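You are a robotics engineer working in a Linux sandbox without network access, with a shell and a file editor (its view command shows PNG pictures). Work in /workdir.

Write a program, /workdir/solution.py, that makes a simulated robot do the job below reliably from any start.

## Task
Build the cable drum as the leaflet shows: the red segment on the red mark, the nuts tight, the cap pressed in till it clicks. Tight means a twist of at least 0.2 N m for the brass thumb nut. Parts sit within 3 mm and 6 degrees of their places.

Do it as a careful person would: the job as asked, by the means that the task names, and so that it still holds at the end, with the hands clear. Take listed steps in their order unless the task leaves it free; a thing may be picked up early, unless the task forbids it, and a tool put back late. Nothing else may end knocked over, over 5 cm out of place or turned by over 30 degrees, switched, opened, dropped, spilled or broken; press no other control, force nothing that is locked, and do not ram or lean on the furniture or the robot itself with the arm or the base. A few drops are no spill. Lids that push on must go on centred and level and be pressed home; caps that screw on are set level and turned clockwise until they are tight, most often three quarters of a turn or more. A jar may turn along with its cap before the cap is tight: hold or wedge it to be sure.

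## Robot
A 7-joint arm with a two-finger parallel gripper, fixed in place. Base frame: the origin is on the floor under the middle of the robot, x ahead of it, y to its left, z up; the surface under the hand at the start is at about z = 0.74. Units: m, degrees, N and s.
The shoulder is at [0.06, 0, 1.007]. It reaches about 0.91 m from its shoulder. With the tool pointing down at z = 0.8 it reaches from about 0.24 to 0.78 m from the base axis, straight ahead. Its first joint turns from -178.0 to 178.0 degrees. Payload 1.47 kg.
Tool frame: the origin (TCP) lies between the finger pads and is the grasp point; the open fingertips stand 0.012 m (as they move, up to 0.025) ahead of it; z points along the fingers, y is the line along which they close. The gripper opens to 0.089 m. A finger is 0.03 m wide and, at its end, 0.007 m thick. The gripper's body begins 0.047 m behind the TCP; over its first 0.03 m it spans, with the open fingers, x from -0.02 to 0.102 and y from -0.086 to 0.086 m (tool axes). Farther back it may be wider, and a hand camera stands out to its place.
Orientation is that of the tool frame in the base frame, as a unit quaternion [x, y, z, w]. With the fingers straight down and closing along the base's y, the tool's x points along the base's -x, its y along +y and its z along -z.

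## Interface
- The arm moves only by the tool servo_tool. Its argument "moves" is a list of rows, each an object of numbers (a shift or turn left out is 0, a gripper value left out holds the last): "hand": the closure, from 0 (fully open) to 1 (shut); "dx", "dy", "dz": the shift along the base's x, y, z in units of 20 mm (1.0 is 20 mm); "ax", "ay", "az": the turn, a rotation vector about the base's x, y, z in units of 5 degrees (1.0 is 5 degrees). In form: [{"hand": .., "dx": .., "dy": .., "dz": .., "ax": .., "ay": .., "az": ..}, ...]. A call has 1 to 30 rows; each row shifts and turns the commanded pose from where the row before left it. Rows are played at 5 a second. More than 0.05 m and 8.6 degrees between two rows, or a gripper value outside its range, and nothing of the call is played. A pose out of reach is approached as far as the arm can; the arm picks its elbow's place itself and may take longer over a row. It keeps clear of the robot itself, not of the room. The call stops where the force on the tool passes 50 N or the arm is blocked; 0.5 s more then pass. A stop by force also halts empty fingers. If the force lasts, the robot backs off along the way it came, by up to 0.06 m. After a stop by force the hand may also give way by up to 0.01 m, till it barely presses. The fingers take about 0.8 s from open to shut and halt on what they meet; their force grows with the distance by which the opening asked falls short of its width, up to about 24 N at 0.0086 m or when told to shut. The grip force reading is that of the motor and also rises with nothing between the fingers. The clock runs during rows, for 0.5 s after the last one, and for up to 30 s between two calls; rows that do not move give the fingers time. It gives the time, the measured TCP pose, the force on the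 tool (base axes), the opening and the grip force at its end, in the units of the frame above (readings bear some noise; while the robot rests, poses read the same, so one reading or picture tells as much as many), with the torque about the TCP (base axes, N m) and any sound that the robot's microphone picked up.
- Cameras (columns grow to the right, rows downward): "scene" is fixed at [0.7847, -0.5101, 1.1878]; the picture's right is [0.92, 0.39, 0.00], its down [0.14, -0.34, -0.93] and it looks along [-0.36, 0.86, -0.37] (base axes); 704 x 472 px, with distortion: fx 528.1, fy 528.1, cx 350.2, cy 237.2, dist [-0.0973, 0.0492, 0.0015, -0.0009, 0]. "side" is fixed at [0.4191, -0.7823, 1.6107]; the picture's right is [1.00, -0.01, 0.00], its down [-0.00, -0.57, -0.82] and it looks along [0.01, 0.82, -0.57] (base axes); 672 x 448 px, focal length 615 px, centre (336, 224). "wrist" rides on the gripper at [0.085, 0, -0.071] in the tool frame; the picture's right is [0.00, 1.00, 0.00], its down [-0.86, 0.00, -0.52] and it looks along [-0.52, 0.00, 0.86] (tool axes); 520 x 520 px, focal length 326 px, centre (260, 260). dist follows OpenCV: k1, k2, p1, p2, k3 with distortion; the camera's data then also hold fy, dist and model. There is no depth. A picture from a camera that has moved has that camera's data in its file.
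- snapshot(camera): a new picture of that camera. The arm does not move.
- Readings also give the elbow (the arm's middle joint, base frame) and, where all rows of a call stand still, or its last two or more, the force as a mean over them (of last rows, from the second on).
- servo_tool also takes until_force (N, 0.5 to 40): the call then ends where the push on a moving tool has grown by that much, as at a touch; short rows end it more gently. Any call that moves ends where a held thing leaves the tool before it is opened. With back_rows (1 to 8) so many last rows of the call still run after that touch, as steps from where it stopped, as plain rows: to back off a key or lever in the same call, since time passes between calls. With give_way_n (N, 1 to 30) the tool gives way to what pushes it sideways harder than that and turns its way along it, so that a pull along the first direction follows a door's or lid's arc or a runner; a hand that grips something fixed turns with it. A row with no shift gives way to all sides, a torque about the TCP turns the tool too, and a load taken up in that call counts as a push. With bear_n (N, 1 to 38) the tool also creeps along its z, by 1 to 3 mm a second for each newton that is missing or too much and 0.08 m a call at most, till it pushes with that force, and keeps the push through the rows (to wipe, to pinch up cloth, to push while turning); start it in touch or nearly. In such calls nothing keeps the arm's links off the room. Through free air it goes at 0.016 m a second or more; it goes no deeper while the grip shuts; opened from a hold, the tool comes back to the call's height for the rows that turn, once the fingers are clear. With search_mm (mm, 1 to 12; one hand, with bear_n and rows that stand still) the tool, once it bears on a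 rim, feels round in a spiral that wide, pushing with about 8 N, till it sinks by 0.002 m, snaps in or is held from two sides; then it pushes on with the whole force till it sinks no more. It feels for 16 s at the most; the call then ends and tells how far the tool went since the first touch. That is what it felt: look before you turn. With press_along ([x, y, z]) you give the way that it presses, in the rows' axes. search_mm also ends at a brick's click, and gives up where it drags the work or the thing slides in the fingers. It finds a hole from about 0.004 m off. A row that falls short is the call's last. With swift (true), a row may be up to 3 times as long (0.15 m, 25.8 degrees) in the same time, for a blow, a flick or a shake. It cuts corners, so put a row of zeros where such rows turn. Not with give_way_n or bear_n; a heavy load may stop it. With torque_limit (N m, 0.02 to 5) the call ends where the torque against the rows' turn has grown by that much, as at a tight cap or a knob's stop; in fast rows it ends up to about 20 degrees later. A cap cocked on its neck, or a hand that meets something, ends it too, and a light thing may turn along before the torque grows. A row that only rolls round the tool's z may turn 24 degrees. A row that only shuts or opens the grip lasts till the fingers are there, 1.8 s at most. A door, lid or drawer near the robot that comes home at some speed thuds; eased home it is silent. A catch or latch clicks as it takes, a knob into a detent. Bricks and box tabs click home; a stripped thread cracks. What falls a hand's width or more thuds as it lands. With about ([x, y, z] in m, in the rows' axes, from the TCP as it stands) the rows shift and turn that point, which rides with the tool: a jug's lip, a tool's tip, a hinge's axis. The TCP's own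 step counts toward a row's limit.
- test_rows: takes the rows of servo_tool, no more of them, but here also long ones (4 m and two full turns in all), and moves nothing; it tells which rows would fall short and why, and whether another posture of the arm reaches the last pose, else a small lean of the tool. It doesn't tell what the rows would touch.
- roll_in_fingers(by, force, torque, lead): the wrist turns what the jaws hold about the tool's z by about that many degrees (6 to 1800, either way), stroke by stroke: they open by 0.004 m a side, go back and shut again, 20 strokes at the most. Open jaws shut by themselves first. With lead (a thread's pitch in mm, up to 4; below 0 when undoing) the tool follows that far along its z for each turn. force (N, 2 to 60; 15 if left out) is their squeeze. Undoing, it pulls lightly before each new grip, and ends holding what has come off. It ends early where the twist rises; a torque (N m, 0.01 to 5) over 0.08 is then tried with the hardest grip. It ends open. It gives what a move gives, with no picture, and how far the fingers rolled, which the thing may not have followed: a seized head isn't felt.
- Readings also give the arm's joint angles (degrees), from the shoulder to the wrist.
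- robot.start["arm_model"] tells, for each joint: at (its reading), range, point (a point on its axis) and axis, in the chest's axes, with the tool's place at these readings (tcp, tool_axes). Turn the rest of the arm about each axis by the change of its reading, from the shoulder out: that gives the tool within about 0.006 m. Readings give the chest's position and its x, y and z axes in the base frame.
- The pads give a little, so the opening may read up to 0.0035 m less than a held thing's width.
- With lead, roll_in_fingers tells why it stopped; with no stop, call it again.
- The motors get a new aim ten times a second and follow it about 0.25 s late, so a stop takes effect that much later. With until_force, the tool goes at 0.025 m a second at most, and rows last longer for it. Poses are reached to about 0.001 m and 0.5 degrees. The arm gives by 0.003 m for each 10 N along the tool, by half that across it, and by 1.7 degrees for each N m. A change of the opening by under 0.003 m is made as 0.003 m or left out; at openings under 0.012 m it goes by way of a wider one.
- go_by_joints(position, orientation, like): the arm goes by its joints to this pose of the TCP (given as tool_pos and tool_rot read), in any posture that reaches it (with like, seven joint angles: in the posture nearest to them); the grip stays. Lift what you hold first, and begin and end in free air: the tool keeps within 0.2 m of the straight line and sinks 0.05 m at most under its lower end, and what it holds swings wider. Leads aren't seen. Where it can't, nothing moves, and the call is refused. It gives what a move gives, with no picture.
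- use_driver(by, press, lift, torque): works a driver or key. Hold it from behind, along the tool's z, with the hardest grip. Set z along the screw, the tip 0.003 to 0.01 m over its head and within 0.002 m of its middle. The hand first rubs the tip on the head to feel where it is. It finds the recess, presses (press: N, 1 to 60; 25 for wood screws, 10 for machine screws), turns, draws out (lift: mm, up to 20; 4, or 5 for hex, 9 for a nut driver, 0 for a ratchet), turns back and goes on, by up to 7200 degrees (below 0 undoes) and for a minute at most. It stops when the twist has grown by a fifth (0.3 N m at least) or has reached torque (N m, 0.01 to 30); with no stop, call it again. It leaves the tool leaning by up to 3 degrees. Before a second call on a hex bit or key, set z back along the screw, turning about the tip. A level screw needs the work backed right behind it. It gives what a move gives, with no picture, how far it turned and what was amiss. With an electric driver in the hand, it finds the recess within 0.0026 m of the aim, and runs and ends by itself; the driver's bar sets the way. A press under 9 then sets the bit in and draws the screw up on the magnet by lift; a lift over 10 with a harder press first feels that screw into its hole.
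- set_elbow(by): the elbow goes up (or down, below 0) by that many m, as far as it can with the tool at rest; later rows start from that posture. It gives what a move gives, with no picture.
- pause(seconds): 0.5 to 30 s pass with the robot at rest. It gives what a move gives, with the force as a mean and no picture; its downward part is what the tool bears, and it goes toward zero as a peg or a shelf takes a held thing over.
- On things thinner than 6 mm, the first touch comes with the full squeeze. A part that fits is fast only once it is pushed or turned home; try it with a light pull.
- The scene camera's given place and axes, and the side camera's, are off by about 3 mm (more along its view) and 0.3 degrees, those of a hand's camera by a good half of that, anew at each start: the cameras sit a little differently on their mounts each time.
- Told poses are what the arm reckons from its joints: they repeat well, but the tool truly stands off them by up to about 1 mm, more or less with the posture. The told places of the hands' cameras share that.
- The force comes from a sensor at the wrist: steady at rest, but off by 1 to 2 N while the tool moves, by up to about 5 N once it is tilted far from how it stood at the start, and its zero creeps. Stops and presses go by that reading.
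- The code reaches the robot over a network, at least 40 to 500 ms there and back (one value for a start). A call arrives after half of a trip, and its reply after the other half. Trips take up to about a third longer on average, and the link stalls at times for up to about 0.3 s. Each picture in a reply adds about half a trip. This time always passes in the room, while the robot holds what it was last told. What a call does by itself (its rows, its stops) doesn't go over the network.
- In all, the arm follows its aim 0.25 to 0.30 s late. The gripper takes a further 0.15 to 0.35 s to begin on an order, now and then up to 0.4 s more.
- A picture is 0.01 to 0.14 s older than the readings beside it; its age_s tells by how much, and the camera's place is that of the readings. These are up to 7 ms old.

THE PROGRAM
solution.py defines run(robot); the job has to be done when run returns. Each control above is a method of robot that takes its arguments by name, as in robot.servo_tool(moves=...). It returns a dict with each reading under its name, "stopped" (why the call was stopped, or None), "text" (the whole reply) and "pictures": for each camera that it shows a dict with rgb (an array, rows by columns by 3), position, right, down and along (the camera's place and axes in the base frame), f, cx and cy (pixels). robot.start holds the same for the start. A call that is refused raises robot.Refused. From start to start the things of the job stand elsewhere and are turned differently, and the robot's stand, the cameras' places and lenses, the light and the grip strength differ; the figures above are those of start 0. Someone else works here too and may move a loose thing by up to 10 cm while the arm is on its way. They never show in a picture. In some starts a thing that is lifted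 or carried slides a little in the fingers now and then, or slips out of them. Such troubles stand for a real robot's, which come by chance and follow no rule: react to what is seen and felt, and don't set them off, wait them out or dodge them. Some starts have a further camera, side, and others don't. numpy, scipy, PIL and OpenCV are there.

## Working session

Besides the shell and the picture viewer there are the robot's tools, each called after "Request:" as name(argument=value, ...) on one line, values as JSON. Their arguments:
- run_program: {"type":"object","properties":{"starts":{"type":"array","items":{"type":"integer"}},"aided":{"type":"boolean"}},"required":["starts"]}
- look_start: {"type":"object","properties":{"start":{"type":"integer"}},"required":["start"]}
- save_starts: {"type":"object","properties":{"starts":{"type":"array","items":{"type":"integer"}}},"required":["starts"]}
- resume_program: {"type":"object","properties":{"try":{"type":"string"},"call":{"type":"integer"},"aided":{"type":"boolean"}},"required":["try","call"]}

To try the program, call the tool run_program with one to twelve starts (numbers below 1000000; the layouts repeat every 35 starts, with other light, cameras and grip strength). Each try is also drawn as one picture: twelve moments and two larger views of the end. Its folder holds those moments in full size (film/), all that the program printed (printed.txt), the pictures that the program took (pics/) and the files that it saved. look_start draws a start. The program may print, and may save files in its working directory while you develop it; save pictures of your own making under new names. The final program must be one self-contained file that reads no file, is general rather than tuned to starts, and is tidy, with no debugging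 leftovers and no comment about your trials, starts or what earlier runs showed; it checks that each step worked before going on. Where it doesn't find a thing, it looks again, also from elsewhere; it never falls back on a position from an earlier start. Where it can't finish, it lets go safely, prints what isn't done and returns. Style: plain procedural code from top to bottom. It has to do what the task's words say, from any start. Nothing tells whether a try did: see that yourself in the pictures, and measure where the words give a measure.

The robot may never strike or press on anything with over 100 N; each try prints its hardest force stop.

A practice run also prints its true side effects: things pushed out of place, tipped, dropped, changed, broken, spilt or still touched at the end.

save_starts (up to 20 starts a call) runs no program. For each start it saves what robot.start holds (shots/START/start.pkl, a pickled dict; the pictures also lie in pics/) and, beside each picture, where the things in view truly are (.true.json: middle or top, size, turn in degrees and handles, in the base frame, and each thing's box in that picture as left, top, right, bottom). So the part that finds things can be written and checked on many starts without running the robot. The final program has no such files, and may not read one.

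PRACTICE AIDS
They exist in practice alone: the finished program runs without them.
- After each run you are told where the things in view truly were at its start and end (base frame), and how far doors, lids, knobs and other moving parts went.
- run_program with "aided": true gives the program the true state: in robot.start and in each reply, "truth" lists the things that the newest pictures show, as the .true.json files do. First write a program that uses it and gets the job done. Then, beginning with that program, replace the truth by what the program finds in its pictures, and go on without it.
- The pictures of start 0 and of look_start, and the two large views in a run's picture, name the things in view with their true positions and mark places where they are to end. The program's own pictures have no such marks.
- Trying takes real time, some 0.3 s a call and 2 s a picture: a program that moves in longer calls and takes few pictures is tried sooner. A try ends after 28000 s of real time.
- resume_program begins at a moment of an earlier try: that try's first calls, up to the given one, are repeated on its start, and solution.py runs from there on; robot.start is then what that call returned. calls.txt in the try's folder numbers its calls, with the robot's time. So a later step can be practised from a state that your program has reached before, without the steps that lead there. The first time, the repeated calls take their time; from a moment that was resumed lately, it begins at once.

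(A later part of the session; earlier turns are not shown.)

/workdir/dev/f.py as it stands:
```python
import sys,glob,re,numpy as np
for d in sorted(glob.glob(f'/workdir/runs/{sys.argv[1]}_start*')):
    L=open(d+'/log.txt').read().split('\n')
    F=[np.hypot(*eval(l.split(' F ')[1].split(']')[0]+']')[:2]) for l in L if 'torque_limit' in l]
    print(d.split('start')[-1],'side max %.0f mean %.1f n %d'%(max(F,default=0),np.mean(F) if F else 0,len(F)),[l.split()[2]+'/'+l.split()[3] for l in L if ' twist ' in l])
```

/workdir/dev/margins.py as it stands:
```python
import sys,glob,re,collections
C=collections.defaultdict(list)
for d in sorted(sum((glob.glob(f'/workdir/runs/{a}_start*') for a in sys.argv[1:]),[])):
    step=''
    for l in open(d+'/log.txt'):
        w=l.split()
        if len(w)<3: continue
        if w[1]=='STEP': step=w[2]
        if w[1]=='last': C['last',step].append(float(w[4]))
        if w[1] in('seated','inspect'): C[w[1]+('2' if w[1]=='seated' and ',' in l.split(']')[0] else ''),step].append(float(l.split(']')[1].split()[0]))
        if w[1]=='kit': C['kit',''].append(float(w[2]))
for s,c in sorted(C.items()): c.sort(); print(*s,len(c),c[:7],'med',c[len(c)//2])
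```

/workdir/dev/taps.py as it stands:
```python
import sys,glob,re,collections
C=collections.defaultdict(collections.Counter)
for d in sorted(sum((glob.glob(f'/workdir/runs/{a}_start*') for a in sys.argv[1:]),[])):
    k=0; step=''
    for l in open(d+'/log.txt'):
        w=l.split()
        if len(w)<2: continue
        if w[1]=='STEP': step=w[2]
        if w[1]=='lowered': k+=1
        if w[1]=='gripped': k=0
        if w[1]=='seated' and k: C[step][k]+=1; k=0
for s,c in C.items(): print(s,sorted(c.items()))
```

Request:
run_program(starts=[71,72,74,79,80,81,82,85,90,91,92,93], aided=true)

```text
start 71: the program ran to its end; ended at 1545 s after 639 calls; force stops 0; side effects: none; picture: runs/023_start71/film.png
truly, at the start (base frame, m): red rim segment middle [0.425, 0.503, 0.765], turned -43.0 degrees; white rim segment middle [0.305, 0.606, 0.765], turned 135.0 degrees; white rim segment middle [0.482, 0.56, 0.765], turned -47.0 degrees; white rim segment middle [0.394, 0.727, 0.764], turned -121.0 degrees; white rim segment middle [0.369, 0.447, 0.765], turned -44.0 degrees; white rim segment middle [0.246, 0.562, 0.765], turned -176.0 degrees; top drum cheek middle [0.758, 0.206, 0.771], turned -45.0 degrees; spacer sleeve middle [0.366, 0.568, 0.766], turned 17.0 degrees; spacer sleeve middle [0.499, 0.239, 0.766], turned 54.0 degrees; spacer sleeve middle [0.344, 0.364, 0.748], turned -46.0 degrees; anchor pin middle [0.717, 0.052, 0.776], turned -45.0 degrees; brass thumb nut middle [0.396, 0.3, 0.752], turned 136.0 degrees; brass thumb nut middle [0.569, 0.201, 0.761], turned -45.0 degrees; brass thumb nut middle [0.611, 0.158, 0.761], turned -45.0 degrees; shaft cap middle [0.663, 0.104, 0.763], turned -45.0 degrees
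truly, at the end (base frame, m): red rim segment middle [0.522, 0.331, 0.799], turned -45.0 degrees; white rim segment middle [0.557, 0.462, 0.799], turned -166.0 degrees; white rim segment middle [0.633, 0.442, 0.799], turned 135.0 degrees; white rim segment middle [0.502, 0.407, 0.799], turned -105.0 degrees; white rim segment middle [0.598, 0.311, 0.799], turned 15.0 degrees; white rim segment middle [0.653, 0.366, 0.799], turned 75.0 degrees; top drum cheek middle [0.577, 0.387, 0.822], turned -45.0 degrees; spacer sleeve middle [0.592, 0.438, 0.8], turned 118.0 degrees; spacer sleeve middle [0.616, 0.348, 0.8], turned -35.0 degrees; spacer sleeve middle [0.525, 0.373, 0.8], turned 74.0 degrees; anchor pin middle [0.519, 0.328, 0.811], turned -45.0 degrees; brass thumb nut middle [0.591, 0.439, 0.824], turned 47.0 degrees; brass thumb nut middle [0.525, 0.372, 0.824], turned -38.0 degrees; brass thumb nut middle [0.616, 0.348, 0.824], turned -54.0 degrees; shaft cap middle [0.577, 0.386, 0.844], turned -45.0 degrees; drum hub middle [0.577, 0.386, 0.798], turned -45.0 degrees
The drum is built.

start 72: the program ran to its end; ended at 1143 s after 557 calls; force stops 0; side effects: none; picture: runs/023_start72/film.png
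truly, at the start (base frame, m): red rim segment middle [0.284, 0.503, 0.765], turned -43.0 degrees; white rim segment middle [0.187, 0.658, 0.765], turned -18.0 degrees; white rim segment middle [0.341, 0.56, 0.765], turned -47.0 degrees; white rim segment middle [0.256, 0.732, 0.763], turned 83.0 degrees; white rim segment middle [0.227, 0.447, 0.765], turned -44.0 degrees; white rim segment middle [0.156, 0.506, 0.765], turned 18.0 degrees; top drum cheek middle [0.617, 0.206, 0.771], turned -45.0 degrees; spacer sleeve middle [0.042, 0.552, 0.748], turned 46.0 degrees; spacer sleeve middle [0.202, 0.391, 0.766], turned -10.0 degrees; spacer sleeve middle [0.342, 0.286, 0.766], turned -45.0 degrees; anchor pin middle [0.576, 0.052, 0.776], turned -45.0 degrees; brass thumb nut middle [0.359, 0.233, 0.761], turned 133.0 degrees; brass thumb nut middle [0.432, 0.186, 0.761], turned -112.0 degrees; brass thumb nut middle [0.45, 0.105, 0.752], turned -37.0 degrees; shaft cap middle [0.527, 0.084, 0.763], turned 60.0 degrees
truly, at the end (base frame, m): red rim segment middle [0.382, 0.332, 0.799], turned -45.0 degrees; white rim segment middle [0.492, 0.443, 0.799], turned 135.0 degrees; white rim segment middle [0.513, 0.367, 0.799], turned 75.0 degrees; white rim segment middle [0.361, 0.408, 0.799], turned 75.0 degrees; white rim segment middle [0.457, 0.312, 0.799], turned 15.0 degrees; white rim segment middle [0.417, 0.463, 0.799], turned -165.0 degrees; top drum cheek middle [0.437, 0.387, 0.822], turned -46.0 degrees; spacer sleeve middle [0.475, 0.349, 0.8], turned 121.0 degrees; spacer sleeve middle [0.385, 0.373, 0.8], turned -2.0 degrees; spacer sleeve middle [0.451, 0.44, 0.8], turned 0.0 degrees; anchor pin middle [0.378, 0.33, 0.811], turned -45.0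 degrees; brass thumb nut middle [0.475, 0.349, 0.824], turned 126.0 degrees; brass thumb nut middle [0.385, 0.373, 0.824], turned -102.0 degrees; brass thumb nut middle [0.451, 0.439, 0.824], turned 24.0 degrees; shaft cap middle [0.437, 0.387, 0.844], turned 88.0 degrees; drum hub middle [0.437, 0.387, 0.798], turned -45.0 degrees
The drum is built.

start 74: the program ran to its end; ended at 1006 s after 482 calls; force stops 0; side effects: none; picture: runs/023_start74/film.png
truly, at the start (base frame, m): red rim segment middle [0.39, 0.468, 0.765], turned -43.0 degrees; white rim segment middle [0.217, 0.459, 0.765], turned -45.0 degrees; white rim segment middle [0.415, 0.515, 0.765], turned -42.0 degrees; white rim segment middle [0.368, 0.685, 0.764], turned 47.0 degrees; white rim segment middle [0.334, 0.411, 0.765], turned -44.0 degrees; white rim segment middle [0.225, 0.592, 0.762], turned 83.0 degrees; top drum cheek middle [0.723, 0.171, 0.771], turned -45.0 degrees; spacer sleeve middle [0.374, 0.324, 0.766], turned -45.0 degrees; spacer sleeve middle [0.385, 0.282, 0.766], turned -82.0 degrees; spacer sleeve middle [0.33, 0.337, 0.766], turned -57.0 degrees; anchor pin middle [0.607, 0.083, 0.774], turned 22.0 degrees; brass thumb nut middle [0.491, 0.208, 0.761], turned -45.0 degrees; brass thumb nut middle [0.533, 0.165, 0.761], turned -45.0 degrees; brass thumb nut middle [0.447, 0.25, 0.761], turned -22.0 degrees; shaft cap middle [0.648, 0.052, 0.763], turned -24.0 degrees; drum parts board middle [0.521, 0.33, 0.76], turned -45.0 degrees
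truly, at the end (base frame, m): red rim segment middle [0.487, 0.296, 0.799], turned -45.0 degrees; white rim segment middle [0.523, 0.427, 0.799], turned -165.0 degrees; white rim segment middle [0.563, 0.276, 0.799], turned 15.0 degrees; white rim segment middle [0.467, 0.372, 0.799], turned -105.0 degrees; white rim segment middle [0.618, 0.331, 0.799], turned 75.0 degrees; white rim segment middle [0.598, 0.406, 0.799], turned 135.0 degrees; top drum cheek middle [0.543, 0.35, 0.822], turned -45.0 degrees; spacer sleeve middle [0.581, 0.313, 0.8], turned 150.0 degrees; spacer sleeve middle [0.557, 0.403, 0.8], turned 23.0 degrees; spacer sleeve middle [0.49, 0.337, 0.8], turned -10.0 degrees; anchor pin middle [0.484, 0.292, 0.811], turned 22.0 degrees; brass thumb nut middle [0.581, 0.313, 0.824], turned -53.0 degrees; brass thumb nut middle [0.49, 0.337, 0.824], turned -23.0 degrees; brass thumb nut middle [0.557, 0.403, 0.824], turned -30.0 degrees; shaft cap middle [0.543, 0.351, 0.844], turned -8.0 degrees; drum hub middle [0.543, 0.351, 0.798], turned -45.0 degrees
The drum is built.

start 79: the program ran to its end; ended at 970 s after 461 calls; force stops 0; side effects: none; picture: runs/023_start79/film.png
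truly, at the start (base frame, m): red rim segment middle [0.425, 0.503, 0.765], turned -43.0 degrees; white rim segment middle [0.357, 0.6, 0.765], turned -23.0 degrees; white rim segment middle [0.482, 0.56, 0.765], turned -47.0 degrees; white rim segment middle [0.416, 0.676, 0.765], turned -120.0 degrees; white rim segment middle [0.369, 0.447, 0.765], turned -44.0 degrees; white rim segment middle [0.218, 0.48, 0.752], turned 137.0 degrees; top drum cheek middle [0.758, 0.206, 0.771], turned -45.0 degrees; spacer sleeve middle [0.318, 0.4, 0.752], turned 47.0 degrees; spacer sleeve middle [0.327, 0.542, 0.766], turned -29.0 degrees; spacer sleeve middle [0.383, 0.313, 0.748], turned -46.0 degrees; anchor pin middle [0.703, 0.068, 0.774], turned -105.0 degrees; brass thumb nut middle [0.526, 0.243, 0.761], turned -45.0 degrees; brass thumb nut middle [0.569, 0.201, 0.761], turned -45.0 degrees; brass thumb nut middle [0.611, 0.158, 0.761], turned -45.0 degrees; shaft cap middle [0.638, 0.12, 0.763], turned -126.0 degrees
truly, at the end (base frame, m): red rim segment middle [0.523, 0.332, 0.799], turned -45.0 degrees; white rim segment middle [0.558, 0.463, 0.799], turned -165.0 degrees; white rim segment middle [0.654, 0.367, 0.799], turned 75.0 degrees; white rim segment middle [0.634, 0.442, 0.799], turned 135.0 degrees; white rim segment middle [0.598, 0.311, 0.799], turned 15.0 degrees; white rim segment middle [0.503, 0.407, 0.799], turned -105.0 degrees; top drum cheek middle [0.578, 0.387, 0.822], turned -45.0 degrees; spacer sleeve middle [0.616, 0.349, 0.8], turned -28.0 degrees; spacer sleeve middle [0.592, 0.439, 0.8], turned 60.0 degrees; spacer sleeve middle [0.526, 0.373, 0.8], turned 46.0 degrees; anchor pin middle [0.52, 0.328, 0.811], turned -105.0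 degrees; brass thumb nut middle [0.616, 0.349, 0.824], turned -53.0 degrees; brass thumb nut middle [0.526, 0.373, 0.824], turned -23.0 degrees; brass thumb nut middle [0.592, 0.439, 0.824], turned -38.0 degrees; shaft cap middle [0.578, 0.387, 0.844], turned -110.0 degrees; drum hub middle [0.578, 0.387, 0.798], turned -45.0 degrees
The drum is built.

start 80: the program ran to its end; ended at 1037 s after 460 calls; force stops 0; side effects: none; picture: runs/023_start80/film.png
truly, at the start (base frame, m): red rim segment middle [0.319, 0.397, 0.765], turned -43.0 degrees; white rim segment middle [0.115, 0.417, 0.765], turned -51.0 degrees; white rim segment middle [0.376, 0.453, 0.765], turned -47.0 degrees; white rim segment middle [0.296, 0.63, 0.758], turned -45.0 degrees; white rim segment middle [0.263, 0.341, 0.765], turned -44.0 degrees; white rim segment middle [0.185, 0.449, 0.765], turned -47.0 degrees; top drum cheek middle [0.652, 0.1, 0.771], turned -45.0 degrees; spacer sleeve middle [0.296, 0.509, 0.766], turned -88.0 degrees; spacer sleeve middle [0.264, 0.259, 0.766], turned -169.0 degrees; spacer sleeve middle [0.339, 0.166, 0.752], turned -97.0 degrees; anchor pin middle [0.611, -0.054, 0.776], turned -45.0 degrees; brass thumb nut middle [0.411, 0.156, 0.761], turned -135.0 degrees; brass thumb nut middle [0.462, 0.095, 0.761], turned -45.0 degrees; brass thumb nut middle [0.51, 0.03, 0.761], turned 83.0 degrees; shaft cap middle [0.556, -0.002, 0.763], turned -45.0 degrees; drum hub middle [0.472, 0.281, 0.798], turned -45.0 degrees
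truly, at the end (base frame, m): red rim segment middle [0.416, 0.225, 0.799], turned -45.0 degrees; white rim segment middle [0.491, 0.205, 0.799], turned 15.0 degrees; white rim segment middle [0.527, 0.336, 0.799], turned 135.0 degrees; white rim segment middle [0.396, 0.301, 0.799], turned -105.0 degrees; white rim segment middle [0.547, 0.26, 0.799], turned 75.0 degrees; white rim segment middle [0.451, 0.356, 0.799], turned -165.0 degrees; top drum cheek middle [0.472, 0.28, 0.822], turned -45.0 degrees; spacer sleeve middle [0.486, 0.333, 0.8], turned 1.0 degrees; spacer sleeve middle [0.509, 0.243, 0.8], turned -89.0 degrees; spacer sleeve middle [0.42, 0.266, 0.8], turned -113.0 degrees; anchor pin middle [0.414, 0.222, 0.811], turned -45.0 degrees; brass thumb nut middle [0.51, 0.242, 0.824], turned -142.0 degrees; brass thumb nut middle [0.419, 0.267, 0.824], turned -2.0 degrees; brass thumb nut middle [0.486, 0.333, 0.824], turned 103.0 degrees; shaft cap middle [0.472, 0.28, 0.844], turned -44.0 degrees; drum hub middle [0.472, 0.28, 0.798], turned -45.0 degrees
The drum is built.

start 81: the program ran to its end; ended at 1118 s after 540 calls; force stops 0; side effects: none; picture: runs/023_start81/film.png
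truly, at the start (base frame, m): red rim segment middle [0.355, 0.362, 0.765], turned -43.0 degrees; white rim segment middle [0.264, 0.452, 0.765], turned -48.0 degrees; white rim segment middle [0.411, 0.418, 0.765], turned -47.0 degrees; white rim segment middle [0.286, 0.542, 0.765], turned -25.0 degrees; white rim segment middle [0.298, 0.305, 0.765], turned -44.0 degrees; white rim segment middle [0.143, 0.403, 0.765], turned -155.0 degrees; top drum cheek middle [0.687, 0.065, 0.771], turned -45.0 degrees; spacer sleeve middle [0.394, 0.525, 0.748], turned 138.0 degrees; spacer sleeve middle [0.376, 0.182, 0.766], turned -45.0 degrees; spacer sleeve middle [0.221, 0.406, 0.766], turned -119.0 degrees; anchor pin middle [0.646, -0.089, 0.776], turned -45.0 degrees; brass thumb nut middle [0.291, 0.215, 0.752], turned 7.0 degrees; brass thumb nut middle [0.498, 0.059, 0.761], turned -45.0 degrees; brass thumb nut middle [0.443, 0.087, 0.761], turned 79.0 degrees; shaft cap middle [0.601, -0.047, 0.763], turned -114.0 degrees; drum hub middle [0.507, 0.245, 0.798], turned -45.0 degrees
truly, at the end (base frame, m): red rim segment middle [0.452, 0.191, 0.799], turned -45.0 degrees; white rim segment middle [0.487, 0.322, 0.799], turned -165.0 degrees; white rim segment middle [0.432, 0.266, 0.799], turned -105.0 degrees; white rim segment middle [0.583, 0.226, 0.799], turned 74.0 degrees; white rim segment middle [0.563, 0.302, 0.799], turned 135.0 degrees; white rim segment middle [0.528, 0.171, 0.799], turned 15.0 degrees; top drum cheek middle [0.508, 0.246, 0.822], turned -45.0 degrees; spacer sleeve middle [0.456, 0.232, 0.8], turned 15.0 degrees; spacer sleeve middle [0.546, 0.208, 0.8], turned 75.0 degrees; spacer sleeve middle [0.521, 0.299, 0.8], turned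 166.0 degrees; anchor pin middle [0.449, 0.188, 0.811], turned -43.0 degrees; brass thumb nut middle [0.522, 0.298, 0.824], turned 90.0 degrees; brass thumb nut middle [0.455, 0.232, 0.824], turned -41.0 degrees; brass thumb nut middle [0.546, 0.208, 0.824], turned 41.0 degrees; shaft cap middle [0.508, 0.246, 0.844], turned -84.0 degrees; drum hub middle [0.508, 0.246, 0.798], turned -45.0 degrees
The drum is built.

start 82: the program ran to its end; ended at 1000 s after 486 calls; force stops 0; side effects: none; picture: runs/023_start82/film.png
truly, at the start (base frame, m): red rim segment middle [0.319, 0.539, 0.765], turned -43.0 degrees; white rim segment middle [0.229, 0.629, 0.765], turned -48.0 degrees; white rim segment middle [0.376, 0.595, 0.765], turned -47.0 degrees; white rim segment middle [0.335, 0.718, 0.764], turned -164.0 degrees; white rim segment middle [0.263, 0.482, 0.765], turned -44.0 degrees; white rim segment middle [0.106, 0.567, 0.765], turned 85.0 degrees; top drum cheek middle [0.652, 0.242, 0.771], turned -45.0 degrees; spacer sleeve middle [0.17, 0.537, 0.766], turned 54.0 degrees; spacer sleeve middle [0.34, 0.359, 0.766], turned -45.0 degrees; spacer sleeve middle [0.302, 0.327, 0.748], turned 135.0 degrees; anchor pin middle [0.535, 0.172, 0.774], turned 142.0 degrees; brass thumb nut middle [0.42, 0.279, 0.761], turned -45.0 degrees; brass thumb nut middle [0.361, 0.322, 0.761], turned 86.0 degrees; brass thumb nut middle [0.505, 0.194, 0.761], turned -45.0 degrees; shaft cap middle [0.556, 0.139, 0.763], turned -45.0 degrees; drum hub middle [0.472, 0.422, 0.798], turned -45.0 degrees
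truly, at the end (base frame, m): red rim segment middle [0.417, 0.367, 0.799], turned -45.0 degrees; white rim segment middle [0.396, 0.443, 0.799], turned -105.0 degrees; white rim segment middle [0.528, 0.478, 0.799], turned 134.0 degrees; white rim segment middle [0.452, 0.498, 0.799], turned -165.0 degrees; white rim segment middle [0.548, 0.402, 0.799], turned 75.0 degrees; white rim segment middle [0.493, 0.347, 0.799], turned 15.0 degrees; top drum cheek middle [0.472, 0.422, 0.822], turned -45.0 degrees; spacer sleeve middle [0.486, 0.474, 0.8], turned 114.0 degrees; spacer sleeve middle [0.51, 0.384, 0.8], turned -75.0 degrees; spacer sleeve middle [0.42, 0.409, 0.8], turned -65.0 degrees; anchor pin middle [0.414, 0.364, 0.811], turned 141.0 degrees; brass thumb nut middle [0.51, 0.384, 0.824], turned -53.0 degrees; brass thumb nut middle [0.486, 0.475, 0.824], turned 108.0 degrees; brass thumb nut middle [0.42, 0.409, 0.824], turned -53.0 degrees; shaft cap middle [0.472, 0.422, 0.844], turned -15.0 degrees; drum hub middle [0.472, 0.422, 0.798], turned -45.0 degrees
The drum is built.

start 85: the program ran to its end; ended at 1041 s after 501 calls; force stops 0; side effects: none; picture: runs/023_start85/film.png
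truly, at the start (base frame, m): red rim segment middle [0.39, 0.539, 0.765], turned -43.0 degrees; white rim segment middle [0.29, 0.671, 0.765], turned 145.0 degrees; white rim segment middle [0.447, 0.595, 0.765], turned -47.0 degrees; white rim segment middle [0.375, 0.729, 0.765], turned 63.0 degrees; white rim segment middle [0.334, 0.482, 0.765], turned -44.0 degrees; white rim segment middle [0.273, 0.541, 0.765], turned -133.0 degrees; top drum cheek middle [0.723, 0.242, 0.771], turned -45.0 degrees; spacer sleeve middle [0.316, 0.436, 0.766], turned 74.0 degrees; spacer sleeve middle [0.352, 0.359, 0.748], turned 135.0 degrees; spacer sleeve middle [0.251, 0.446, 0.748], turned -44.0 degrees; anchor pin middle [0.682, 0.088, 0.776], turned -45.0 degrees; brass thumb nut middle [0.475, 0.273, 0.761], turned -154.0 degrees; brass thumb nut middle [0.533, 0.236, 0.761], turned -45.0 degrees; brass thumb nut middle [0.576, 0.194, 0.761], turned -45.0 degrees; shaft cap middle [0.627, 0.139, 0.763], turned -45.0 degrees
truly, at the end (base frame, m): red rim segment middle [0.487, 0.367, 0.799], turned -45.0 degrees; white rim segment middle [0.467, 0.442, 0.799], turned -105.0 degrees; white rim segment middle [0.598, 0.477, 0.799], turned 135.0 degrees; white rim segment middle [0.618, 0.401, 0.799], turned 75.0 degrees; white rim segment middle [0.563, 0.346, 0.799], turned 15.0 degrees; white rim segment middle [0.522, 0.498, 0.799], turned -165.0 degrees; top drum cheek middle [0.542, 0.422, 0.822], turned -45.0 degrees; spacer sleeve middle [0.557, 0.474, 0.8], turned 164.0 degrees; spacer sleeve middle [0.581, 0.383, 0.8], turned -16.0 degrees; spacer sleeve middle [0.49, 0.408, 0.8], turned 15.0 degrees; anchor pin middle [0.483, 0.364, 0.811], turned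 -44.0 degrees; brass thumb nut middle [0.556, 0.474, 0.824], turned -161.0 degrees; brass thumb nut middle [0.49, 0.408, 0.824], turned -37.0 degrees; brass thumb nut middle [0.58, 0.384, 0.824], turned -54.0 degrees; shaft cap middle [0.542, 0.422, 0.844], turned -45.0 degrees; drum hub middle [0.542, 0.422, 0.798], turned -45.0 degrees
The drum is built.

start 90: the program ran to its end; ended at 1112 s after 477 calls; force stops 0; side effects: none; picture: runs/023_start90/film.png
truly, at the start (base frame, m): red rim segment middle [0.461, 0.468, 0.765], turned -43.0 degrees; white rim segment middle [0.359, 0.567, 0.765], turned -80.0 degrees; white rim segment middle [0.518, 0.524, 0.765], turned -47.0 degrees; white rim segment middle [0.413, 0.712, 0.758], turned 39.0 degrees; white rim segment middle [0.404, 0.411, 0.765], turned -44.0 degrees; white rim segment middle [0.28, 0.477, 0.765], turned 1.0 degrees; top drum cheek middle [0.793, 0.171, 0.771], turned -45.0 degrees; spacer sleeve middle [0.376, 0.342, 0.752], turned 178.0 degrees; spacer sleeve middle [0.496, 0.222, 0.752], turned -98.0 degrees; spacer sleeve middle [0.518, 0.251, 0.766], turned -45.0 degrees; anchor pin middle [0.768, 0.0, 0.774], turned 170.0 degrees; brass thumb nut middle [0.525, 0.193, 0.752], turned -168.0 degrees; brass thumb nut middle [0.604, 0.165, 0.761], turned -45.0 degrees; brass thumb nut middle [0.641, 0.132, 0.761], turned -137.0 degrees; shaft cap middle [0.698, 0.068, 0.763], turned -45.0 degrees
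truly, at the end (base frame, m): red rim segment middle [0.557, 0.296, 0.799], turned -45.0 degrees; white rim segment middle [0.689, 0.331, 0.799], turned 75.0 degrees; white rim segment middle [0.669, 0.406, 0.799], turned 135.0 degrees; white rim segment middle [0.537, 0.372, 0.799], turned -106.0 degrees; white rim segment middle [0.593, 0.427, 0.799], turned -166.0 degrees; white rim segment middle [0.633, 0.276, 0.799], turned 15.0 degrees; top drum cheek middle [0.613, 0.352, 0.822], turned -45.0 degrees; spacer sleeve middle [0.651, 0.313, 0.8], turned 89.0 degrees; spacer sleeve middle [0.561, 0.338, 0.8], turned -112.0 degrees; spacer sleeve middle [0.627, 0.404, 0.8], turned 45.0 degrees; anchor pin middle [0.554, 0.293, 0.811], turned 169.0 degrees; brass thumb nut middle [0.627, 0.403, 0.824], turned -126.0 degrees; brass thumb nut middle [0.561, 0.338, 0.824], turned -87.0 degrees; brass thumb nut middle [0.651, 0.313, 0.824], turned -130.0 degrees; shaft cap middle [0.613, 0.351, 0.844], turned -30.0 degrees; drum hub middle [0.613, 0.351, 0.798], turned -45.0 degrees
The drum is built.

start 91: the program ran to its end; ended at 1085 s after 507 calls; force stops 0; side effects: none; picture: runs/023_start91/film.png
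truly, at the start (base frame, m): red rim segment middle [0.461, 0.468, 0.765], turned -43.0 degrees; white rim segment middle [0.371, 0.558, 0.765], turned -48.0 degrees; white rim segment middle [0.518, 0.524, 0.765], turned -47.0 degrees; white rim segment middle [0.419, 0.629, 0.765], turned -154.0 degrees; white rim segment middle [0.404, 0.411, 0.765], turned -44.0 degrees; white rim segment middle [0.252, 0.539, 0.763], turned -20.0 degrees; top drum cheek middle [0.793, 0.171, 0.771], turned -45.0 degrees; spacer sleeve middle [0.409, 0.464, 0.766], turned 111.0 degrees; spacer sleeve middle [0.482, 0.288, 0.766], turned -45.0 degrees; spacer sleeve middle [0.515, 0.226, 0.766], turned -131.0 degrees; anchor pin middle [0.752, 0.017, 0.776], turned -45.0 degrees; brass thumb nut middle [0.571, 0.183, 0.761], turned 46.0 degrees; brass thumb nut middle [0.593, 0.118, 0.753], turned -58.0 degrees; brass thumb nut middle [0.668, 0.109, 0.761], turned 46.0 degrees; shaft cap middle [0.698, 0.068, 0.763], turned -45.0 degrees
truly, at the end (base frame, m): red rim segment middle [0.558, 0.296, 0.799], turned -45.0 degrees; white rim segment middle [0.689, 0.33, 0.799], turned 75.0 degrees; white rim segment middle [0.669, 0.406, 0.799], turned 135.0 degrees; white rim segment middle [0.634, 0.275, 0.799], turned 15.0 degrees; white rim segment middle [0.538, 0.371, 0.799], turned -105.0 degrees; white rim segment middle [0.593, 0.426, 0.799], turned -165.0 degrees; top drum cheek middle [0.614, 0.351, 0.822], turned -45.0 degrees; spacer sleeve middle [0.652, 0.313, 0.8], turned 81.0 degrees; spacer sleeve middle [0.562, 0.337, 0.8], turned -75.0 degrees; spacer sleeve middle [0.627, 0.403, 0.8], turned -101.0 degrees; anchor pin middle [0.555, 0.293, 0.811], turned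 -45.0 degrees; brass thumb nut middle [0.651, 0.313, 0.824], turned 54.0 degrees; brass thumb nut middle [0.627, 0.403, 0.824], turned -116.0 degrees; brass thumb nut middle [0.561, 0.337, 0.824], turned 54.0 degrees; shaft cap middle [0.613, 0.351, 0.844], turned -14.0 degrees; drum hub middle [0.613, 0.351, 0.798], turned -45.0 degrees
The drum is built.

start 92: the program ran to its end; ended at 990 s after 462 calls; force stops 0; side effects: none; picture: runs/023_start92/film.png
truly, at the start (base frame, m): red rim segment middle [0.39, 0.326, 0.765], turned -43.0 degrees; white rim segment middle [0.3, 0.417, 0.765], turned -48.0 degrees; white rim segment middle [0.447, 0.383, 0.765], turned -47.0 degrees; white rim segment middle [0.151, 0.381, 0.758], turned 46.0 degrees; white rim segment middle [0.333, 0.27, 0.765], turned -44.0 degrees; white rim segment middle [0.246, 0.24, 0.752], turned 130.0 degrees; top drum cheek middle [0.723, 0.03, 0.771], turned -45.0 degrees; spacer sleeve middle [0.193, 0.302, 0.748], turned -50.0 degrees; spacer sleeve middle [0.219, 0.346, 0.766], turned 147.0 degrees; spacer sleeve middle [0.448, 0.11, 0.766], turned -45.0 degrees; anchor pin middle [0.708, -0.137, 0.774], turned 16.0 degrees; brass thumb nut middle [0.491, 0.066, 0.761], turned -45.0 degrees; brass thumb nut middle [0.533, 0.024, 0.761], turned -45.0 degrees; brass thumb nut middle [0.594, -0.024, 0.761], turned 109.0 degrees; shaft cap middle [0.627, -0.073, 0.763], turned -45.0 degrees; drum hub middle [0.542, 0.21, 0.798], turned -45.0 degrees
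truly, at the end (base frame, m): red rim segment middle [0.487, 0.154, 0.799], turned -44.0 degrees; white rim segment middle [0.618, 0.189, 0.799], turned 75.0 degrees; white rim segment middle [0.598, 0.265, 0.799], turned 135.0 degrees; white rim segment middle [0.563, 0.134, 0.799], turned 15.0 degrees; white rim segment middle [0.522, 0.285, 0.799], turned -165.0 degrees; white rim segment middle [0.467, 0.23, 0.799], turned -105.0 degrees; top drum cheek middle [0.542, 0.21, 0.822], turned -45.0 degrees; spacer sleeve middle [0.491, 0.196, 0.8], turned 29.0 degrees; spacer sleeve middle [0.556, 0.261, 0.8], turned -3.0 degrees; spacer sleeve middle [0.581, 0.172, 0.8], turned 60.0 degrees; anchor pin middle [0.484, 0.15, 0.811], turned 18.0 degrees; brass thumb nut middle [0.556, 0.262, 0.824], turned -56.0 degrees; brass thumb nut middle [0.49, 0.196, 0.824], turned -7.0 degrees; brass thumb nut middle [0.581, 0.171, 0.824], turned 101.0 degrees; shaft cap middle [0.542, 0.21, 0.844], turned -46.0 degrees; drum hub middle [0.542, 0.21, 0.798], turned -45.0 degrees
The drum is built.

start 93: the program ran to its end; ended at 1089 s after 541 calls; force stops 0; side effects: none; picture: runs/023_start93/film.png
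truly, at the start (base frame, m): red rim segment middle [0.355, 0.503, 0.765], turned -43.0 degrees; white rim segment middle [0.197, 0.472, 0.765], turned 126.0 degrees; white rim segment middle [0.411, 0.56, 0.765], turned -47.0 degrees; white rim segment middle [0.251, 0.662, 0.765], turned 149.0 degrees; white rim segment middle [0.296, 0.464, 0.765], turned 134.0 degrees; white rim segment middle [0.151, 0.559, 0.765], turned -130.0 degrees; top drum cheek middle [0.687, 0.206, 0.771], turned -45.0 degrees; spacer sleeve middle [0.248, 0.418, 0.766], turned -172.0 degrees; spacer sleeve middle [0.318, 0.35, 0.766], turned 68.0 degrees; spacer sleeve middle [0.34, 0.59, 0.766], turned -62.0 degrees; anchor pin middle [0.669, 0.038, 0.774], turned 43.0 degrees; brass thumb nut middle [0.413, 0.228, 0.752], turned -47.0 degrees; brass thumb nut middle [0.498, 0.201, 0.761], turned -45.0 degrees; brass thumb nut middle [0.511, 0.137, 0.752], turned -42.0 degrees; shaft cap middle [0.588, 0.119, 0.763], turned 149.0 degrees; drum parts board middle [0.486, 0.365, 0.76], turned -45.0 degrees
truly, at the end (base frame, m): red rim segment middle [0.452, 0.332, 0.799], turned -45.0 degrees; white rim segment middle [0.528, 0.311, 0.799], turned 15.0 degrees; white rim segment middle [0.432, 0.407, 0.799], turned -106.0 degrees; white rim segment middle [0.487, 0.463, 0.799], turned -165.0 degrees; white rim segment middle [0.563, 0.442, 0.799], turned 135.0 degrees; white rim segment middle [0.583, 0.366, 0.799], turned 75.0 degrees; top drum cheek middle [0.507, 0.387, 0.822], turned -45.0 degrees; spacer sleeve middle [0.522, 0.439, 0.8], turned -97.0 degrees; spacer sleeve middle [0.455, 0.373, 0.8], turned 57.0 degrees; spacer sleeve middle [0.545, 0.348, 0.8],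 turned -123.0 degrees; anchor pin middle [0.448, 0.329, 0.811], turned 44.0 degrees; brass thumb nut middle [0.522, 0.439, 0.824], turned 87.0 degrees; brass thumb nut middle [0.455, 0.373, 0.824], turned -53.0 degrees; brass thumb nut middle [0.545, 0.348, 0.824], turned -26.0 degrees; shaft cap middle [0.507, 0.387, 0.844], turned 150.0 degrees; drum hub middle [0.507, 0.387, 0.798], turned -45.0 degrees
The drum is built.
```

```bash
cd /workdir; cp -r src /workdir/src_023; N=12 python3 dev/r.py 023 | grep -v "aside plan\|plan None\|travel failed True\|carry failed False\|left the tool" | cut -c1-130 | grep -v lowered | head -90; python3 dev/f.py 023; python3 dev/taps.py 023; python3 dev/margins.py 023
```

```text
== 71 The drum is built. t 1543
1:red 197 inspect red [30, 31] 0.43 [-171.5 -62.6 12.3] tilt 0 yaw 163 moved [-9.9 -36.5 0.1] TRUTH [15.4 -19.6 -0.0] tilt 0 vs 0
1:red 229 grip 33 0.31 [-0.2 -0.1 -0.3 | -0.0 -0.0 -0.0] TRUTH [-24.3 3.9 -0.6] tilt 0 vs 0
1:red 236 grip 34 0.32 [0.2 -0.1 0.1 | -0.0 -0.2 0.0] TRUTH [-24.9 4.0 -0.3] tilt 1 vs 0
1:red 250 grip 35 0.33 [-0.1 -0.1 -0.3 | -0.0 -0.3 -0.0] TRUTH [-24.0 4.1 -1.0] tilt 1 vs 0
... 42 more
== 72 The drum is built. t 1142
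6:white 319 DROPPED [-314.1 96.5 100.4] tilt 161 yaw 101
6:white 329 found white 0.72 [-362.8 90.7 17.2] tilt 89 yaw 85 
6:white 339 inspect white [46, 47] 0.73 [-363.2 90.3 20.3] tilt 90 yaw 85 moved [-0.6 -0.1 3.1] TRUTH [0.4 -0.6 -3.9] tilt 91 vs 9
6:white 354 slid 49 0.58 [0.7 -0.1 1.0 | -0.0 -4.4 -0.1] TRUTH [-1.4 -0.3 2.5] tilt 141 vs 40
6:white 373 inspect white [51, 52] 0.75 [-273.9 -118.8 13.7] tilt 0 yaw 84 moved [-7.4 6.2 -12.2] 
... 19 more
== 74 The drum is built. t 1004
2:white 156 inspect white [24, 25] 0.76 [-391.2 -52.4 10.2] tilt 17 yaw -51 moved [0.2 -0.1 0.2] 
6:white 310 inspect white [44, 45] 0.64 [-348.7 163.0 3.6] tilt 4 yaw -89 moved [40.6 31.9 -7.7] TRUTH [0.7 1.4 -4.3] tilt 0 vs 4
6:white 336 slid 47 0.68 [-3.2 1.9 3.7 | 3.6 0.7 -3.6] TRUTH [1.0 0.5 -0.2] tilt 4 vs 1
10:cheek 502 DROPPED [166.2 -1.2 148.9] tilt 180 yaw 135
10:cheek 513 inspect cheek [69, 70] 0.86 [209.0 4.8 14.5] tilt 6 yaw 0 moved [34.4 -26.6 -5.5] 
10:cheek 528 inspect cheek [71, 72] 0.87 [209.2 4.9 14.9] tilt 6 yaw 0 moved [0.2 -0.1 0.4] 
== 79 The drum is built. t 969
== 80 The drum is built. t 1035
6:white 336 grip 44 0.19 [-0.2 0.0 -0.1 | 0.0 -0.1 -0.1] TRUTH [-0.9 -1.8 5.1] tilt 14 vs 0
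6:white 336 slid 44 0.5 [0.3 0.7 4.4 | 0.0 -0.1 0.3] TRUTH [-1.2 -2.5 0.7] tilt 14 vs 0
6:white 354 inspect white [46, 47] 0.79 [-335.8 -71.6 12.2] tilt 0 yaw -176 moved [-0.6 -1.7 -4.8] 
== 81 The drum is built. t 1116
3:white 196 DROPPED [-137.6 48.1 149.6] tilt 180 yaw 23
3:white 205 found white 0.77 [-168.3 49.1 12.1] tilt 0 yaw -173 
3:white 215 inspect white [31, 32] 0.75 [-364.0 48.3 14.7] tilt 1 yaw -160 moved [1.1 -0.0 0.2] TRUTH [-2.3 -0.6 -2.7] tilt 0 vs 1
13:nut 854 inspect nut [91, 92] 0.41 [-251.1 -22.4 12.8] tilt 90 yaw 15 moved [0.1 -0.3 0.1] 
... 10 more
== 82 The drum is built. t 999
2:white 157 inspect white [24, 25] 0.8 [-190.2 49.8 12.3] tilt 0 yaw 178 moved [-0.1 -0.1 0.2] 
2:white 157 gone white 0.01 [-318.2 -30.4 12.3] tilt 0 yaw 177 [25]
2:white 226 found white 0.73 [-319.2 -106.5 12.5] tilt 0 yaw 178 
4:white 322 slid 48 0.77 [0.0 1.6 -0.3 | -0.7 0.1 3.7] 
14:pin 944 slid 106 0.4 [-1.9 0.2 1.3 | -0.1 -0.5 -0.0] TRUTH [1.2 -0.3 -2.5] tilt 0 vs 0
== 85 The drum is built. t 1040
3:white 265 slid 40 0.71 [0.8 0.5 -0.4 | 1.4 0.1 -3.8] 
5:white 342 slid 52 0.74 [-0.6 -0.0 -0.1 | 0.3 -9.1 0.1] 
6:white 361 inspect white [54, 55] 0.77 [-354.7 1.8 15.6] tilt 1 yaw 10 moved [0.5 0.1 1.9] TRUTH [-0.9 0.0 -4.9] tilt 0 vs 1
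6:white 380 slid 57 0.64 [0.4 -0.7 0.3 | -0.2 0.0 -1.1] 
12:nut 794 twist 0.2 21.9
== 90 The drum is built. t 1110
6:white 363 slid 44 0.76 [0.7 -0.7 0.8 | 5.3 0.8 -6.1] 
6:white 382 inspect white [46, 47] 0.68 [-420.6 -119.1 -0.7] tilt 0 yaw -115 moved [-0.2 -0.3 -1.6] 
11:nut 634 inspect nut [75, 76] 0.55 [125.0 -137.8 8.4] tilt 0 yaw 45 moved [-0.1 -0.0 -0.1] 
== 91 The drum is built. t 1084
1:red 182 inspect red [30, 31] 0.73 [-167.0 -9.9 12.2] tilt 0 yaw -179 moved [30.2 -2.8 0.1] 
13:nut 872 inspect nut [96, 97] 0.66 [-330.4 -132.9 8.3] tilt 0 yaw 45 moved [-5.6 2.9 -3.7] 
== 92 The drum is built. t 988
5:white 254 travel failed False [-35.2 22.5 -47.9 | -25.8 -17.7 62.3] [70.8, -4.8, -1.2, 141.7, 13.9, 44.8, 74.5] [ 90. 16. 0. 124
12:nut 643 inspect nut [72, 73] 0.24 [64.0 -138.3 8.0] tilt 0 yaw 45 moved [-0.2 -0.2 -0.1] TRUTH [86.2 -31.2 0.7] tilt 0 vs 0
12:nut 643 found nut 0.66 [136.9 -114.1 19.8] tilt 6 yaw 45 TRUTH [17.5 3.0 -11.1] tilt 0 vs 6
12:nut 657 inspect nut [74, 75] 0.65 [201.3 -129.4 8.3] tilt 0 yaw 45 moved [0.2 -0.1 0.2] 
12:nut 657 gone nut -0.04 [136.9 -114.1 19.8] tilt 6 yaw 45 [74, 75]
12:nut 657 found nut 0.69 [147.6 -99.4 8.2] tilt 0 yaw 45 
== 93 The drum is built. t 1087
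2:white 158 inspect white [24, 25] 0.77 [-203.1 -90.3 14.5] tilt 0 yaw -1 moved [0.3 -0.5 1.0] TRUTH [-0.2 0.7 -2.5] tilt 0 vs 0
2:white 158 gone white 0.0 [-189.5 49.7 14.3] tilt 1 yaw 178 [24]
2:white 158 found white 0.76 [-172.6 -36.2 14.2] tilt 1 yaw -179 
11:nut 558 inspect nut [76, 77] 0.52 [124.9 -138.2 8.4] tilt 0 yaw 45 moved [-0.2 -0.4 0.2] 
12:nut 728 inspect nut [85, 86] 0.52 [-180.7 -124.3 8.3] tilt 0 yaw 45 moved [3.8 5.0 -3.0] 
... 3 more
71 side max 4 mean 1.6 n 26 ['0.28/28.0', '0.27/27.7', '0.25/28.2']
72 side max 3 mean 1.4 n 24 ['0.27/26.0', '0.27/25.5', '0.25/25.7']
74 side max 4 mean 2.2 n 25 ['0.25/26.4', '0.24/26.2', '0.26/25.9']
79 side max 4 mean 1.8 n 26 ['0.27/27.4', '0.25/27.5', '0.29/27.9']
80 side max 4 mean 1.7 n 25 ['0.28/28.0', '0.27/28.3', '0.3/28.1']
81 side max 5 mean 2.1 n 27 ['0.29/27.8', '0.26/27.9', '0.28/28.2']
82 side max 4 mean 1.5 n 25 ['0.27/27.9', '0.25/28.1', '0.26/27.9']
85 side max 6 mean 2.2 n 27 ['0.26/21.6', '0.2/21.9', '0.26/22.3', '0.23/21.7']
90 side max 4 mean 1.3 n 25 ['0.25/27.6', '0.3/27.8', '0.27/27.6']
91 side max 3 mean 1.2 n 25 ['0.27/27.8', '0.27/27.6', '0.33/27.4']
92 side max 4 mean 1.5 n 27 ['0.25/27.8', '0.26/28.0', '0.28/28.0']
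93 side max 3 mean 1.2 n 26 ['0.22/22.9', '0.19/22.5', '0.24/22.9', '0.22/22.6']
red [(1, 12)]
white [(1, 55), (2, 4), (4, 1)]
sleeve [(1, 25), (2, 8), (3, 3)]
cheek [(1, 12)]
nut [(1, 34), (2, 2)]
pin [(1, 9), (2, 2), (6, 1)]
cap [(1, 11), (2, 1)]
inspect cap 12 [0.6, 0.6, 0.62, 0.64, 0.65, 0.66, 0.67] med 0.67
inspect cheek 14 [0.86, 0.86, 0.87, 0.87, 0.87, 0.88, 0.88] med 0.88
inspect nut 48 [0.24, 0.41, 0.45, 0.48, 0.5, 0.5, 0.51] med 0.6
inspect pin 12 [0.64, 0.66, 0.67, 0.7, 0.72, 0.73, 0.74] med 0.74
inspect red 15 [0.43, 0.68, 0.69, 0.7, 0.7, 0.7, 0.7] med 0.7
inspect sleeve 38 [0.43, 0.49, 0.51, 0.51, 0.52, 0.54, 0.56] med 0.62
inspect white 69 [0.64, 0.64, 0.64, 0.66, 0.67, 0.67, 0.67] med 0.76
kit  12 [0.74, 0.75, 0.75, 0.75, 0.76, 0.76, 0.76] med 0.76
last cap 12 [0.68, 0.7, 0.7, 0.72, 0.73, 0.73, 0.74] med 0.74
last cheek 13 [0.85, 0.85, 0.85, 0.86, 0.87, 0.87, 0.87] med 0.87
last nut 46 [0.45, 0.5, 0.5, 0.55, 0.56, 0.59, 0.65] med 0.76
last pin 12 [0.53, 0.57, 0.57, 0.6, 0.62, 0.63, 0.67] med 0.67
last red 15 [0.0, 0.02, 0.43, 0.73, 0.75, 0.76, 0.77] med 0.77
last sleeve 38 [0.37, 0.38, 0.4, 0.42, 0.48, 0.54, 0.58] med 0.68
last white 69 [-0.01, -0.01, 0.0, 0.63, 0.64, 0.69, 0.72] med 0.75
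seated cap 12 [0.65, 0.67, 0.68, 0.68, 0.68, 0.71, 0.71] med 0.71
seated cheek 12 [0.75, 0.76, 0.78, 0.78, 0.78, 0.8, 0.81] med 0.81
seated nut 36 [0.71, 0.72, 0.73, 0.73, 0.73, 0.73, 0.74] med 0.75
seated pin 12 [0.65, 0.67, 0.68, 0.68, 0.69, 0.69, 0.69] med 0.69
seated red 12 [0.75, 0.76, 0.76, 0.77, 0.78, 0.78, 0.78] med 0.78
seated sleeve 36 [0.0, 0.0, 0.0, 0.21, 0.29, 0.33, 0.33] med 0.57
seated white 60 [0.68, 0.69, 0.71, 0.71, 0.71, 0.71, 0.71] med 0.74
seated2 sleeve 5 [0.55, 0.56, 0.59, 0.65, 0.66] med 0.59
```

```bash
cd /workdir && N=100 python3 dev/r.py 023 71 72 81 | grep -v "travel failed True\|carry failed False\|left the tool\|lowered" | cut -c1-140
```

```text
== 71 The drum is built. t 1543
1:red 197 inspect red [30, 31] 0.43 [-171.5 -62.6 12.3] tilt 0 yaw 163 moved [-9.9 -36.5 0.1] TRUTH [15.4 -19.6 -0.0] tilt 0 vs 0
1:red 229 grip 33 0.31 [-0.2 -0.1 -0.3 | -0.0 -0.0 -0.0] TRUTH [-24.3 3.9 -0.6] tilt 0 vs 0
1:red 236 grip 34 0.32 [0.2 -0.1 0.1 | -0.0 -0.2 0.0] TRUTH [-24.9 4.0 -0.3] tilt 1 vs 0
1:red 250 grip 35 0.33 [-0.1 -0.1 -0.3 | -0.0 -0.3 -0.0] TRUTH [-24.0 4.1 -1.0] tilt 1 vs 0
1:red 278 grip 36 0.22 [-0.1 -0.3 -0.4 | -0.0 -0.3 -0.0] TRUTH [-24.5 3.7 -1.4] tilt 4 vs 0
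1:red 278 slid 36 0.34 [0.2 -0.1 -0.0 | -0.0 -3.9 0.0] TRUTH [-24.7 3.8 -1.4] tilt 4 vs 4
1:red 305 grip 37 0.34 [0.2 0.2 -0.0 | -0.0 -0.3 -0.0] TRUTH [-25.1 4.5 -2.4] tilt 1 vs 0
1:red 305 travel failed False [-373.0 322.7 -62.9 | 0.4 -0.1 24.7] [33.1, 25.8, 1.1, 102.5, 5.1, 52.7, -104.7] [ 81. 47. 0. 78. 6. 53. -82.]
1:red 312 travel failed False [2.0 6.8 -266.3 | -0.2 -0.1 0.2] [79.0, 40.6, 3.8, 45.5, 2.1, 92.6, -78.0] [ 81. 47. 0. 78. 6. 53. -82.]
1:red 315 travel failed False [0.7 7.3 -266.1 | -0.1 -0.1 -0.2] [78.9, 40.5, 3.9, 45.6, 2.1, 92.5, -78.5] [ 81. 47. 0. 78. 6. 53. -82.]
1:red 319 grip 38 0.37 [0.1 -0.1 -0.1 | -0.0 -0.2 0.0] TRUTH [-23.7 4.3 -1.8] tilt 29 vs 30
1:red 338 drum [-0.1 -0.0 0.0 | -0.0 -0.0 0.0] 0.7412081108650385 0.7394583362230565
1:red 350 inspect red [41, 42] 0.72 [-473.9 -137.2 -0.1] tilt 0 yaw 153 moved [-0.0 -26.5 -13.4] 
6:white 605 DROPPED [-153.6 -9.9 124.7] tilt 147 yaw 114
6:white 616 found white 0.81 [-206.7 27.7 12.2] tilt 0 yaw 106 
6:white 628 inspect white [72, 73] 0.75 [-206.3 27.8 13.2] tilt 0 yaw 106 moved [0.4 -0.2 1.0] 
12:nut 981 plan None
12:nut 981 aside plan (4.38, 'w25 t-80 c0.2 g16', '[-324.0 -131.0 10.6] tilt 24 yaw -115')
12:nut 1037 inspect nut [107, 108] 0.51 [184.6 -138.1 8.3] tilt 0 yaw 45 moved [0.2 -0.4 0.2] 
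12:nut 1056 DROPPED [167.9 -116.5 102.3] tilt 180 yaw -15
12:nut 1069 found nut 0.57 [1.9 -60.4 84.8] tilt 3 yaw 45 TRUTH [-11.0 29.4 -13.6] tilt 0 vs 3
12:nut 1082 inspect nut [112, 113] 0.63 [-26.3 -47.4 71.8] tilt 0 yaw 45 moved [-10.8 29.2 -13.0] 
12:nut 1147 gone nut 0.11 [-323.8 -130.7 12.0] tilt 24 yaw -115 [116, 117, 118, 119]
12:nut 1147 found nut 0.81 [184.9 -134.4 8.1] tilt 0 yaw 45 
12:nut 1147 found nut 0.5 [-326.5 -135.9 8.3] tilt 0 yaw 45 
12:nut 1164 inspect nut [125, 126] 0.5 [184.3 -134.4 8.4] tilt 0 yaw 45 moved [-0.4 0.4 0.3] 
== 72 The drum is built. t 1142
6:white 319 DROPPED [-314.1 96.5 100.4] tilt 161 yaw 101
6:white 329 found white 0.72 [-362.8 90.7 17.2] tilt 89 yaw 85 
6:white 339 inspect white [46, 47] 0.73 [-363.2 90.3 20.3] tilt 90 yaw 85 moved [-0.6 -0.1 3.1] TRUTH [0.4 -0.6 -3.9] tilt 91 vs 90
6:white 339 plan None
6:white 339 aside plan (5.74, 'w24 t15 c1.9 g16', '[-264.0 -119.0 21.7] tilt 40 yaw 105')
6:white 354 slid 49 0.58 [0.7 -0.1 1.0 | -0.0 -4.4 -0.1] TRUTH [-1.4 -0.3 2.5] tilt 141 vs 40
6:white 373 inspect white [51, 52] 0.75 [-273.9 -118.8 13.7] tilt 0 yaw 84 moved [-7.4 6.2 -12.2] 
8:sleeve 459 DROPPED [-133.4 -107.7 149.9] tilt 170 yaw -180
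8:sleeve 470 found sleeve 0.58 [-195.0 -130.8 8.0] tilt 90 yaw -91 
8:sleeve 480 inspect sleeve [66, 67] 0.49 [-395.7 -162.1 -5.0] tilt 90 yaw -89 moved [-0.0 0.0 -0.1] 
9:sleeve 540 DROPPED [-209.2 -130.1 69.3] tilt 140 yaw 178
9:sleeve 552 found sleeve 0.65 [-197.8 -131.0 8.1] tilt 90 yaw -92 
9:sleeve 559 inspect sleeve [76, 77] 0.61 [-197.2 -131.2 8.1] tilt 90 yaw -92 moved [0.3 -0.6 0.1] 
13:nut 865 plan None
13:nut 865 aside plan (3.39, 'w25 t-90 c0.2 g16', '[-240.0 -131.0 10.6] tilt 24 yaw -115')
13:nut 921 inspect nut [101, 102] 0.6 [-242.4 -137.3 8.4] tilt 0 yaw 45 moved [-5.8 -2.8 -3.5] 
13:nut 939 DROPPED [-107.8 -22.4 109.9] tilt 179 yaw 176
13:nut 950 found nut 0.64 [-144.7 -55.1 8.2] tilt 0 yaw 45 
13:nut 958 inspect nut [106, 107] 0.55 [-144.4 -54.8 8.4] tilt 0 yaw 45 moved [0.5 0.0 0.2] 
== 81 The drum is built. t 1116
3:white 196 DROPPED [-137.6 48.1 149.6] tilt 180 yaw 23
3:white 205 found white 0.77 [-168.3 49.1 12.1] tilt 0 yaw -173 
3:white 215 inspect white [31, 32] 0.75 [-364.0 48.3 14.7] tilt 1 yaw -160 moved [1.1 -0.0 0.2] TRUTH [-2.3 -0.6 -2.7] tilt 0 vs 1
13:nut 819 plan None
13:nut 819 aside plan (6.36, 'w25 t-70 c0.3 g16', '[-324.0 -47.0 10.6] tilt 24 yaw 165')
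13:nut 819 aside plan (0.78, 'w25 t-100 c0.3 g16', '[-252.0 -23.0 12.7] tilt 90 yaw 106')
13:nut 854 inspect nut [91, 92] 0.41 [-251.1 -22.4 12.8] tilt 90 yaw 15 moved [0.1 -0.3 0.1] 
13:nut 854 plan None
13:nut 854 aside plan (4.83, 'w25 t-70 c0.2 g16', '[-324.0 -47.0 10.6] tilt 24 yaw -155')
13:nut 892 inspect nut [95, 96] 0.58 [-328.7 -42.7 8.2] tilt 0 yaw 45 moved [-0.3 6.8 -2.7] 
14:pin 1041 slid 105 0.39 [-2.7 -0.2 2.8 | -0.0 -0.3 -0.0] TRUTH [2.7 0.9 -3.7] tilt 0 vs 0
14:pin 1048 grip 107 0.4 [-0.2 0.3 -0.0 | -0.0 -0.0 -0.0] TRUTH [1.6 0.8 -3.9] tilt 0 vs 0
```

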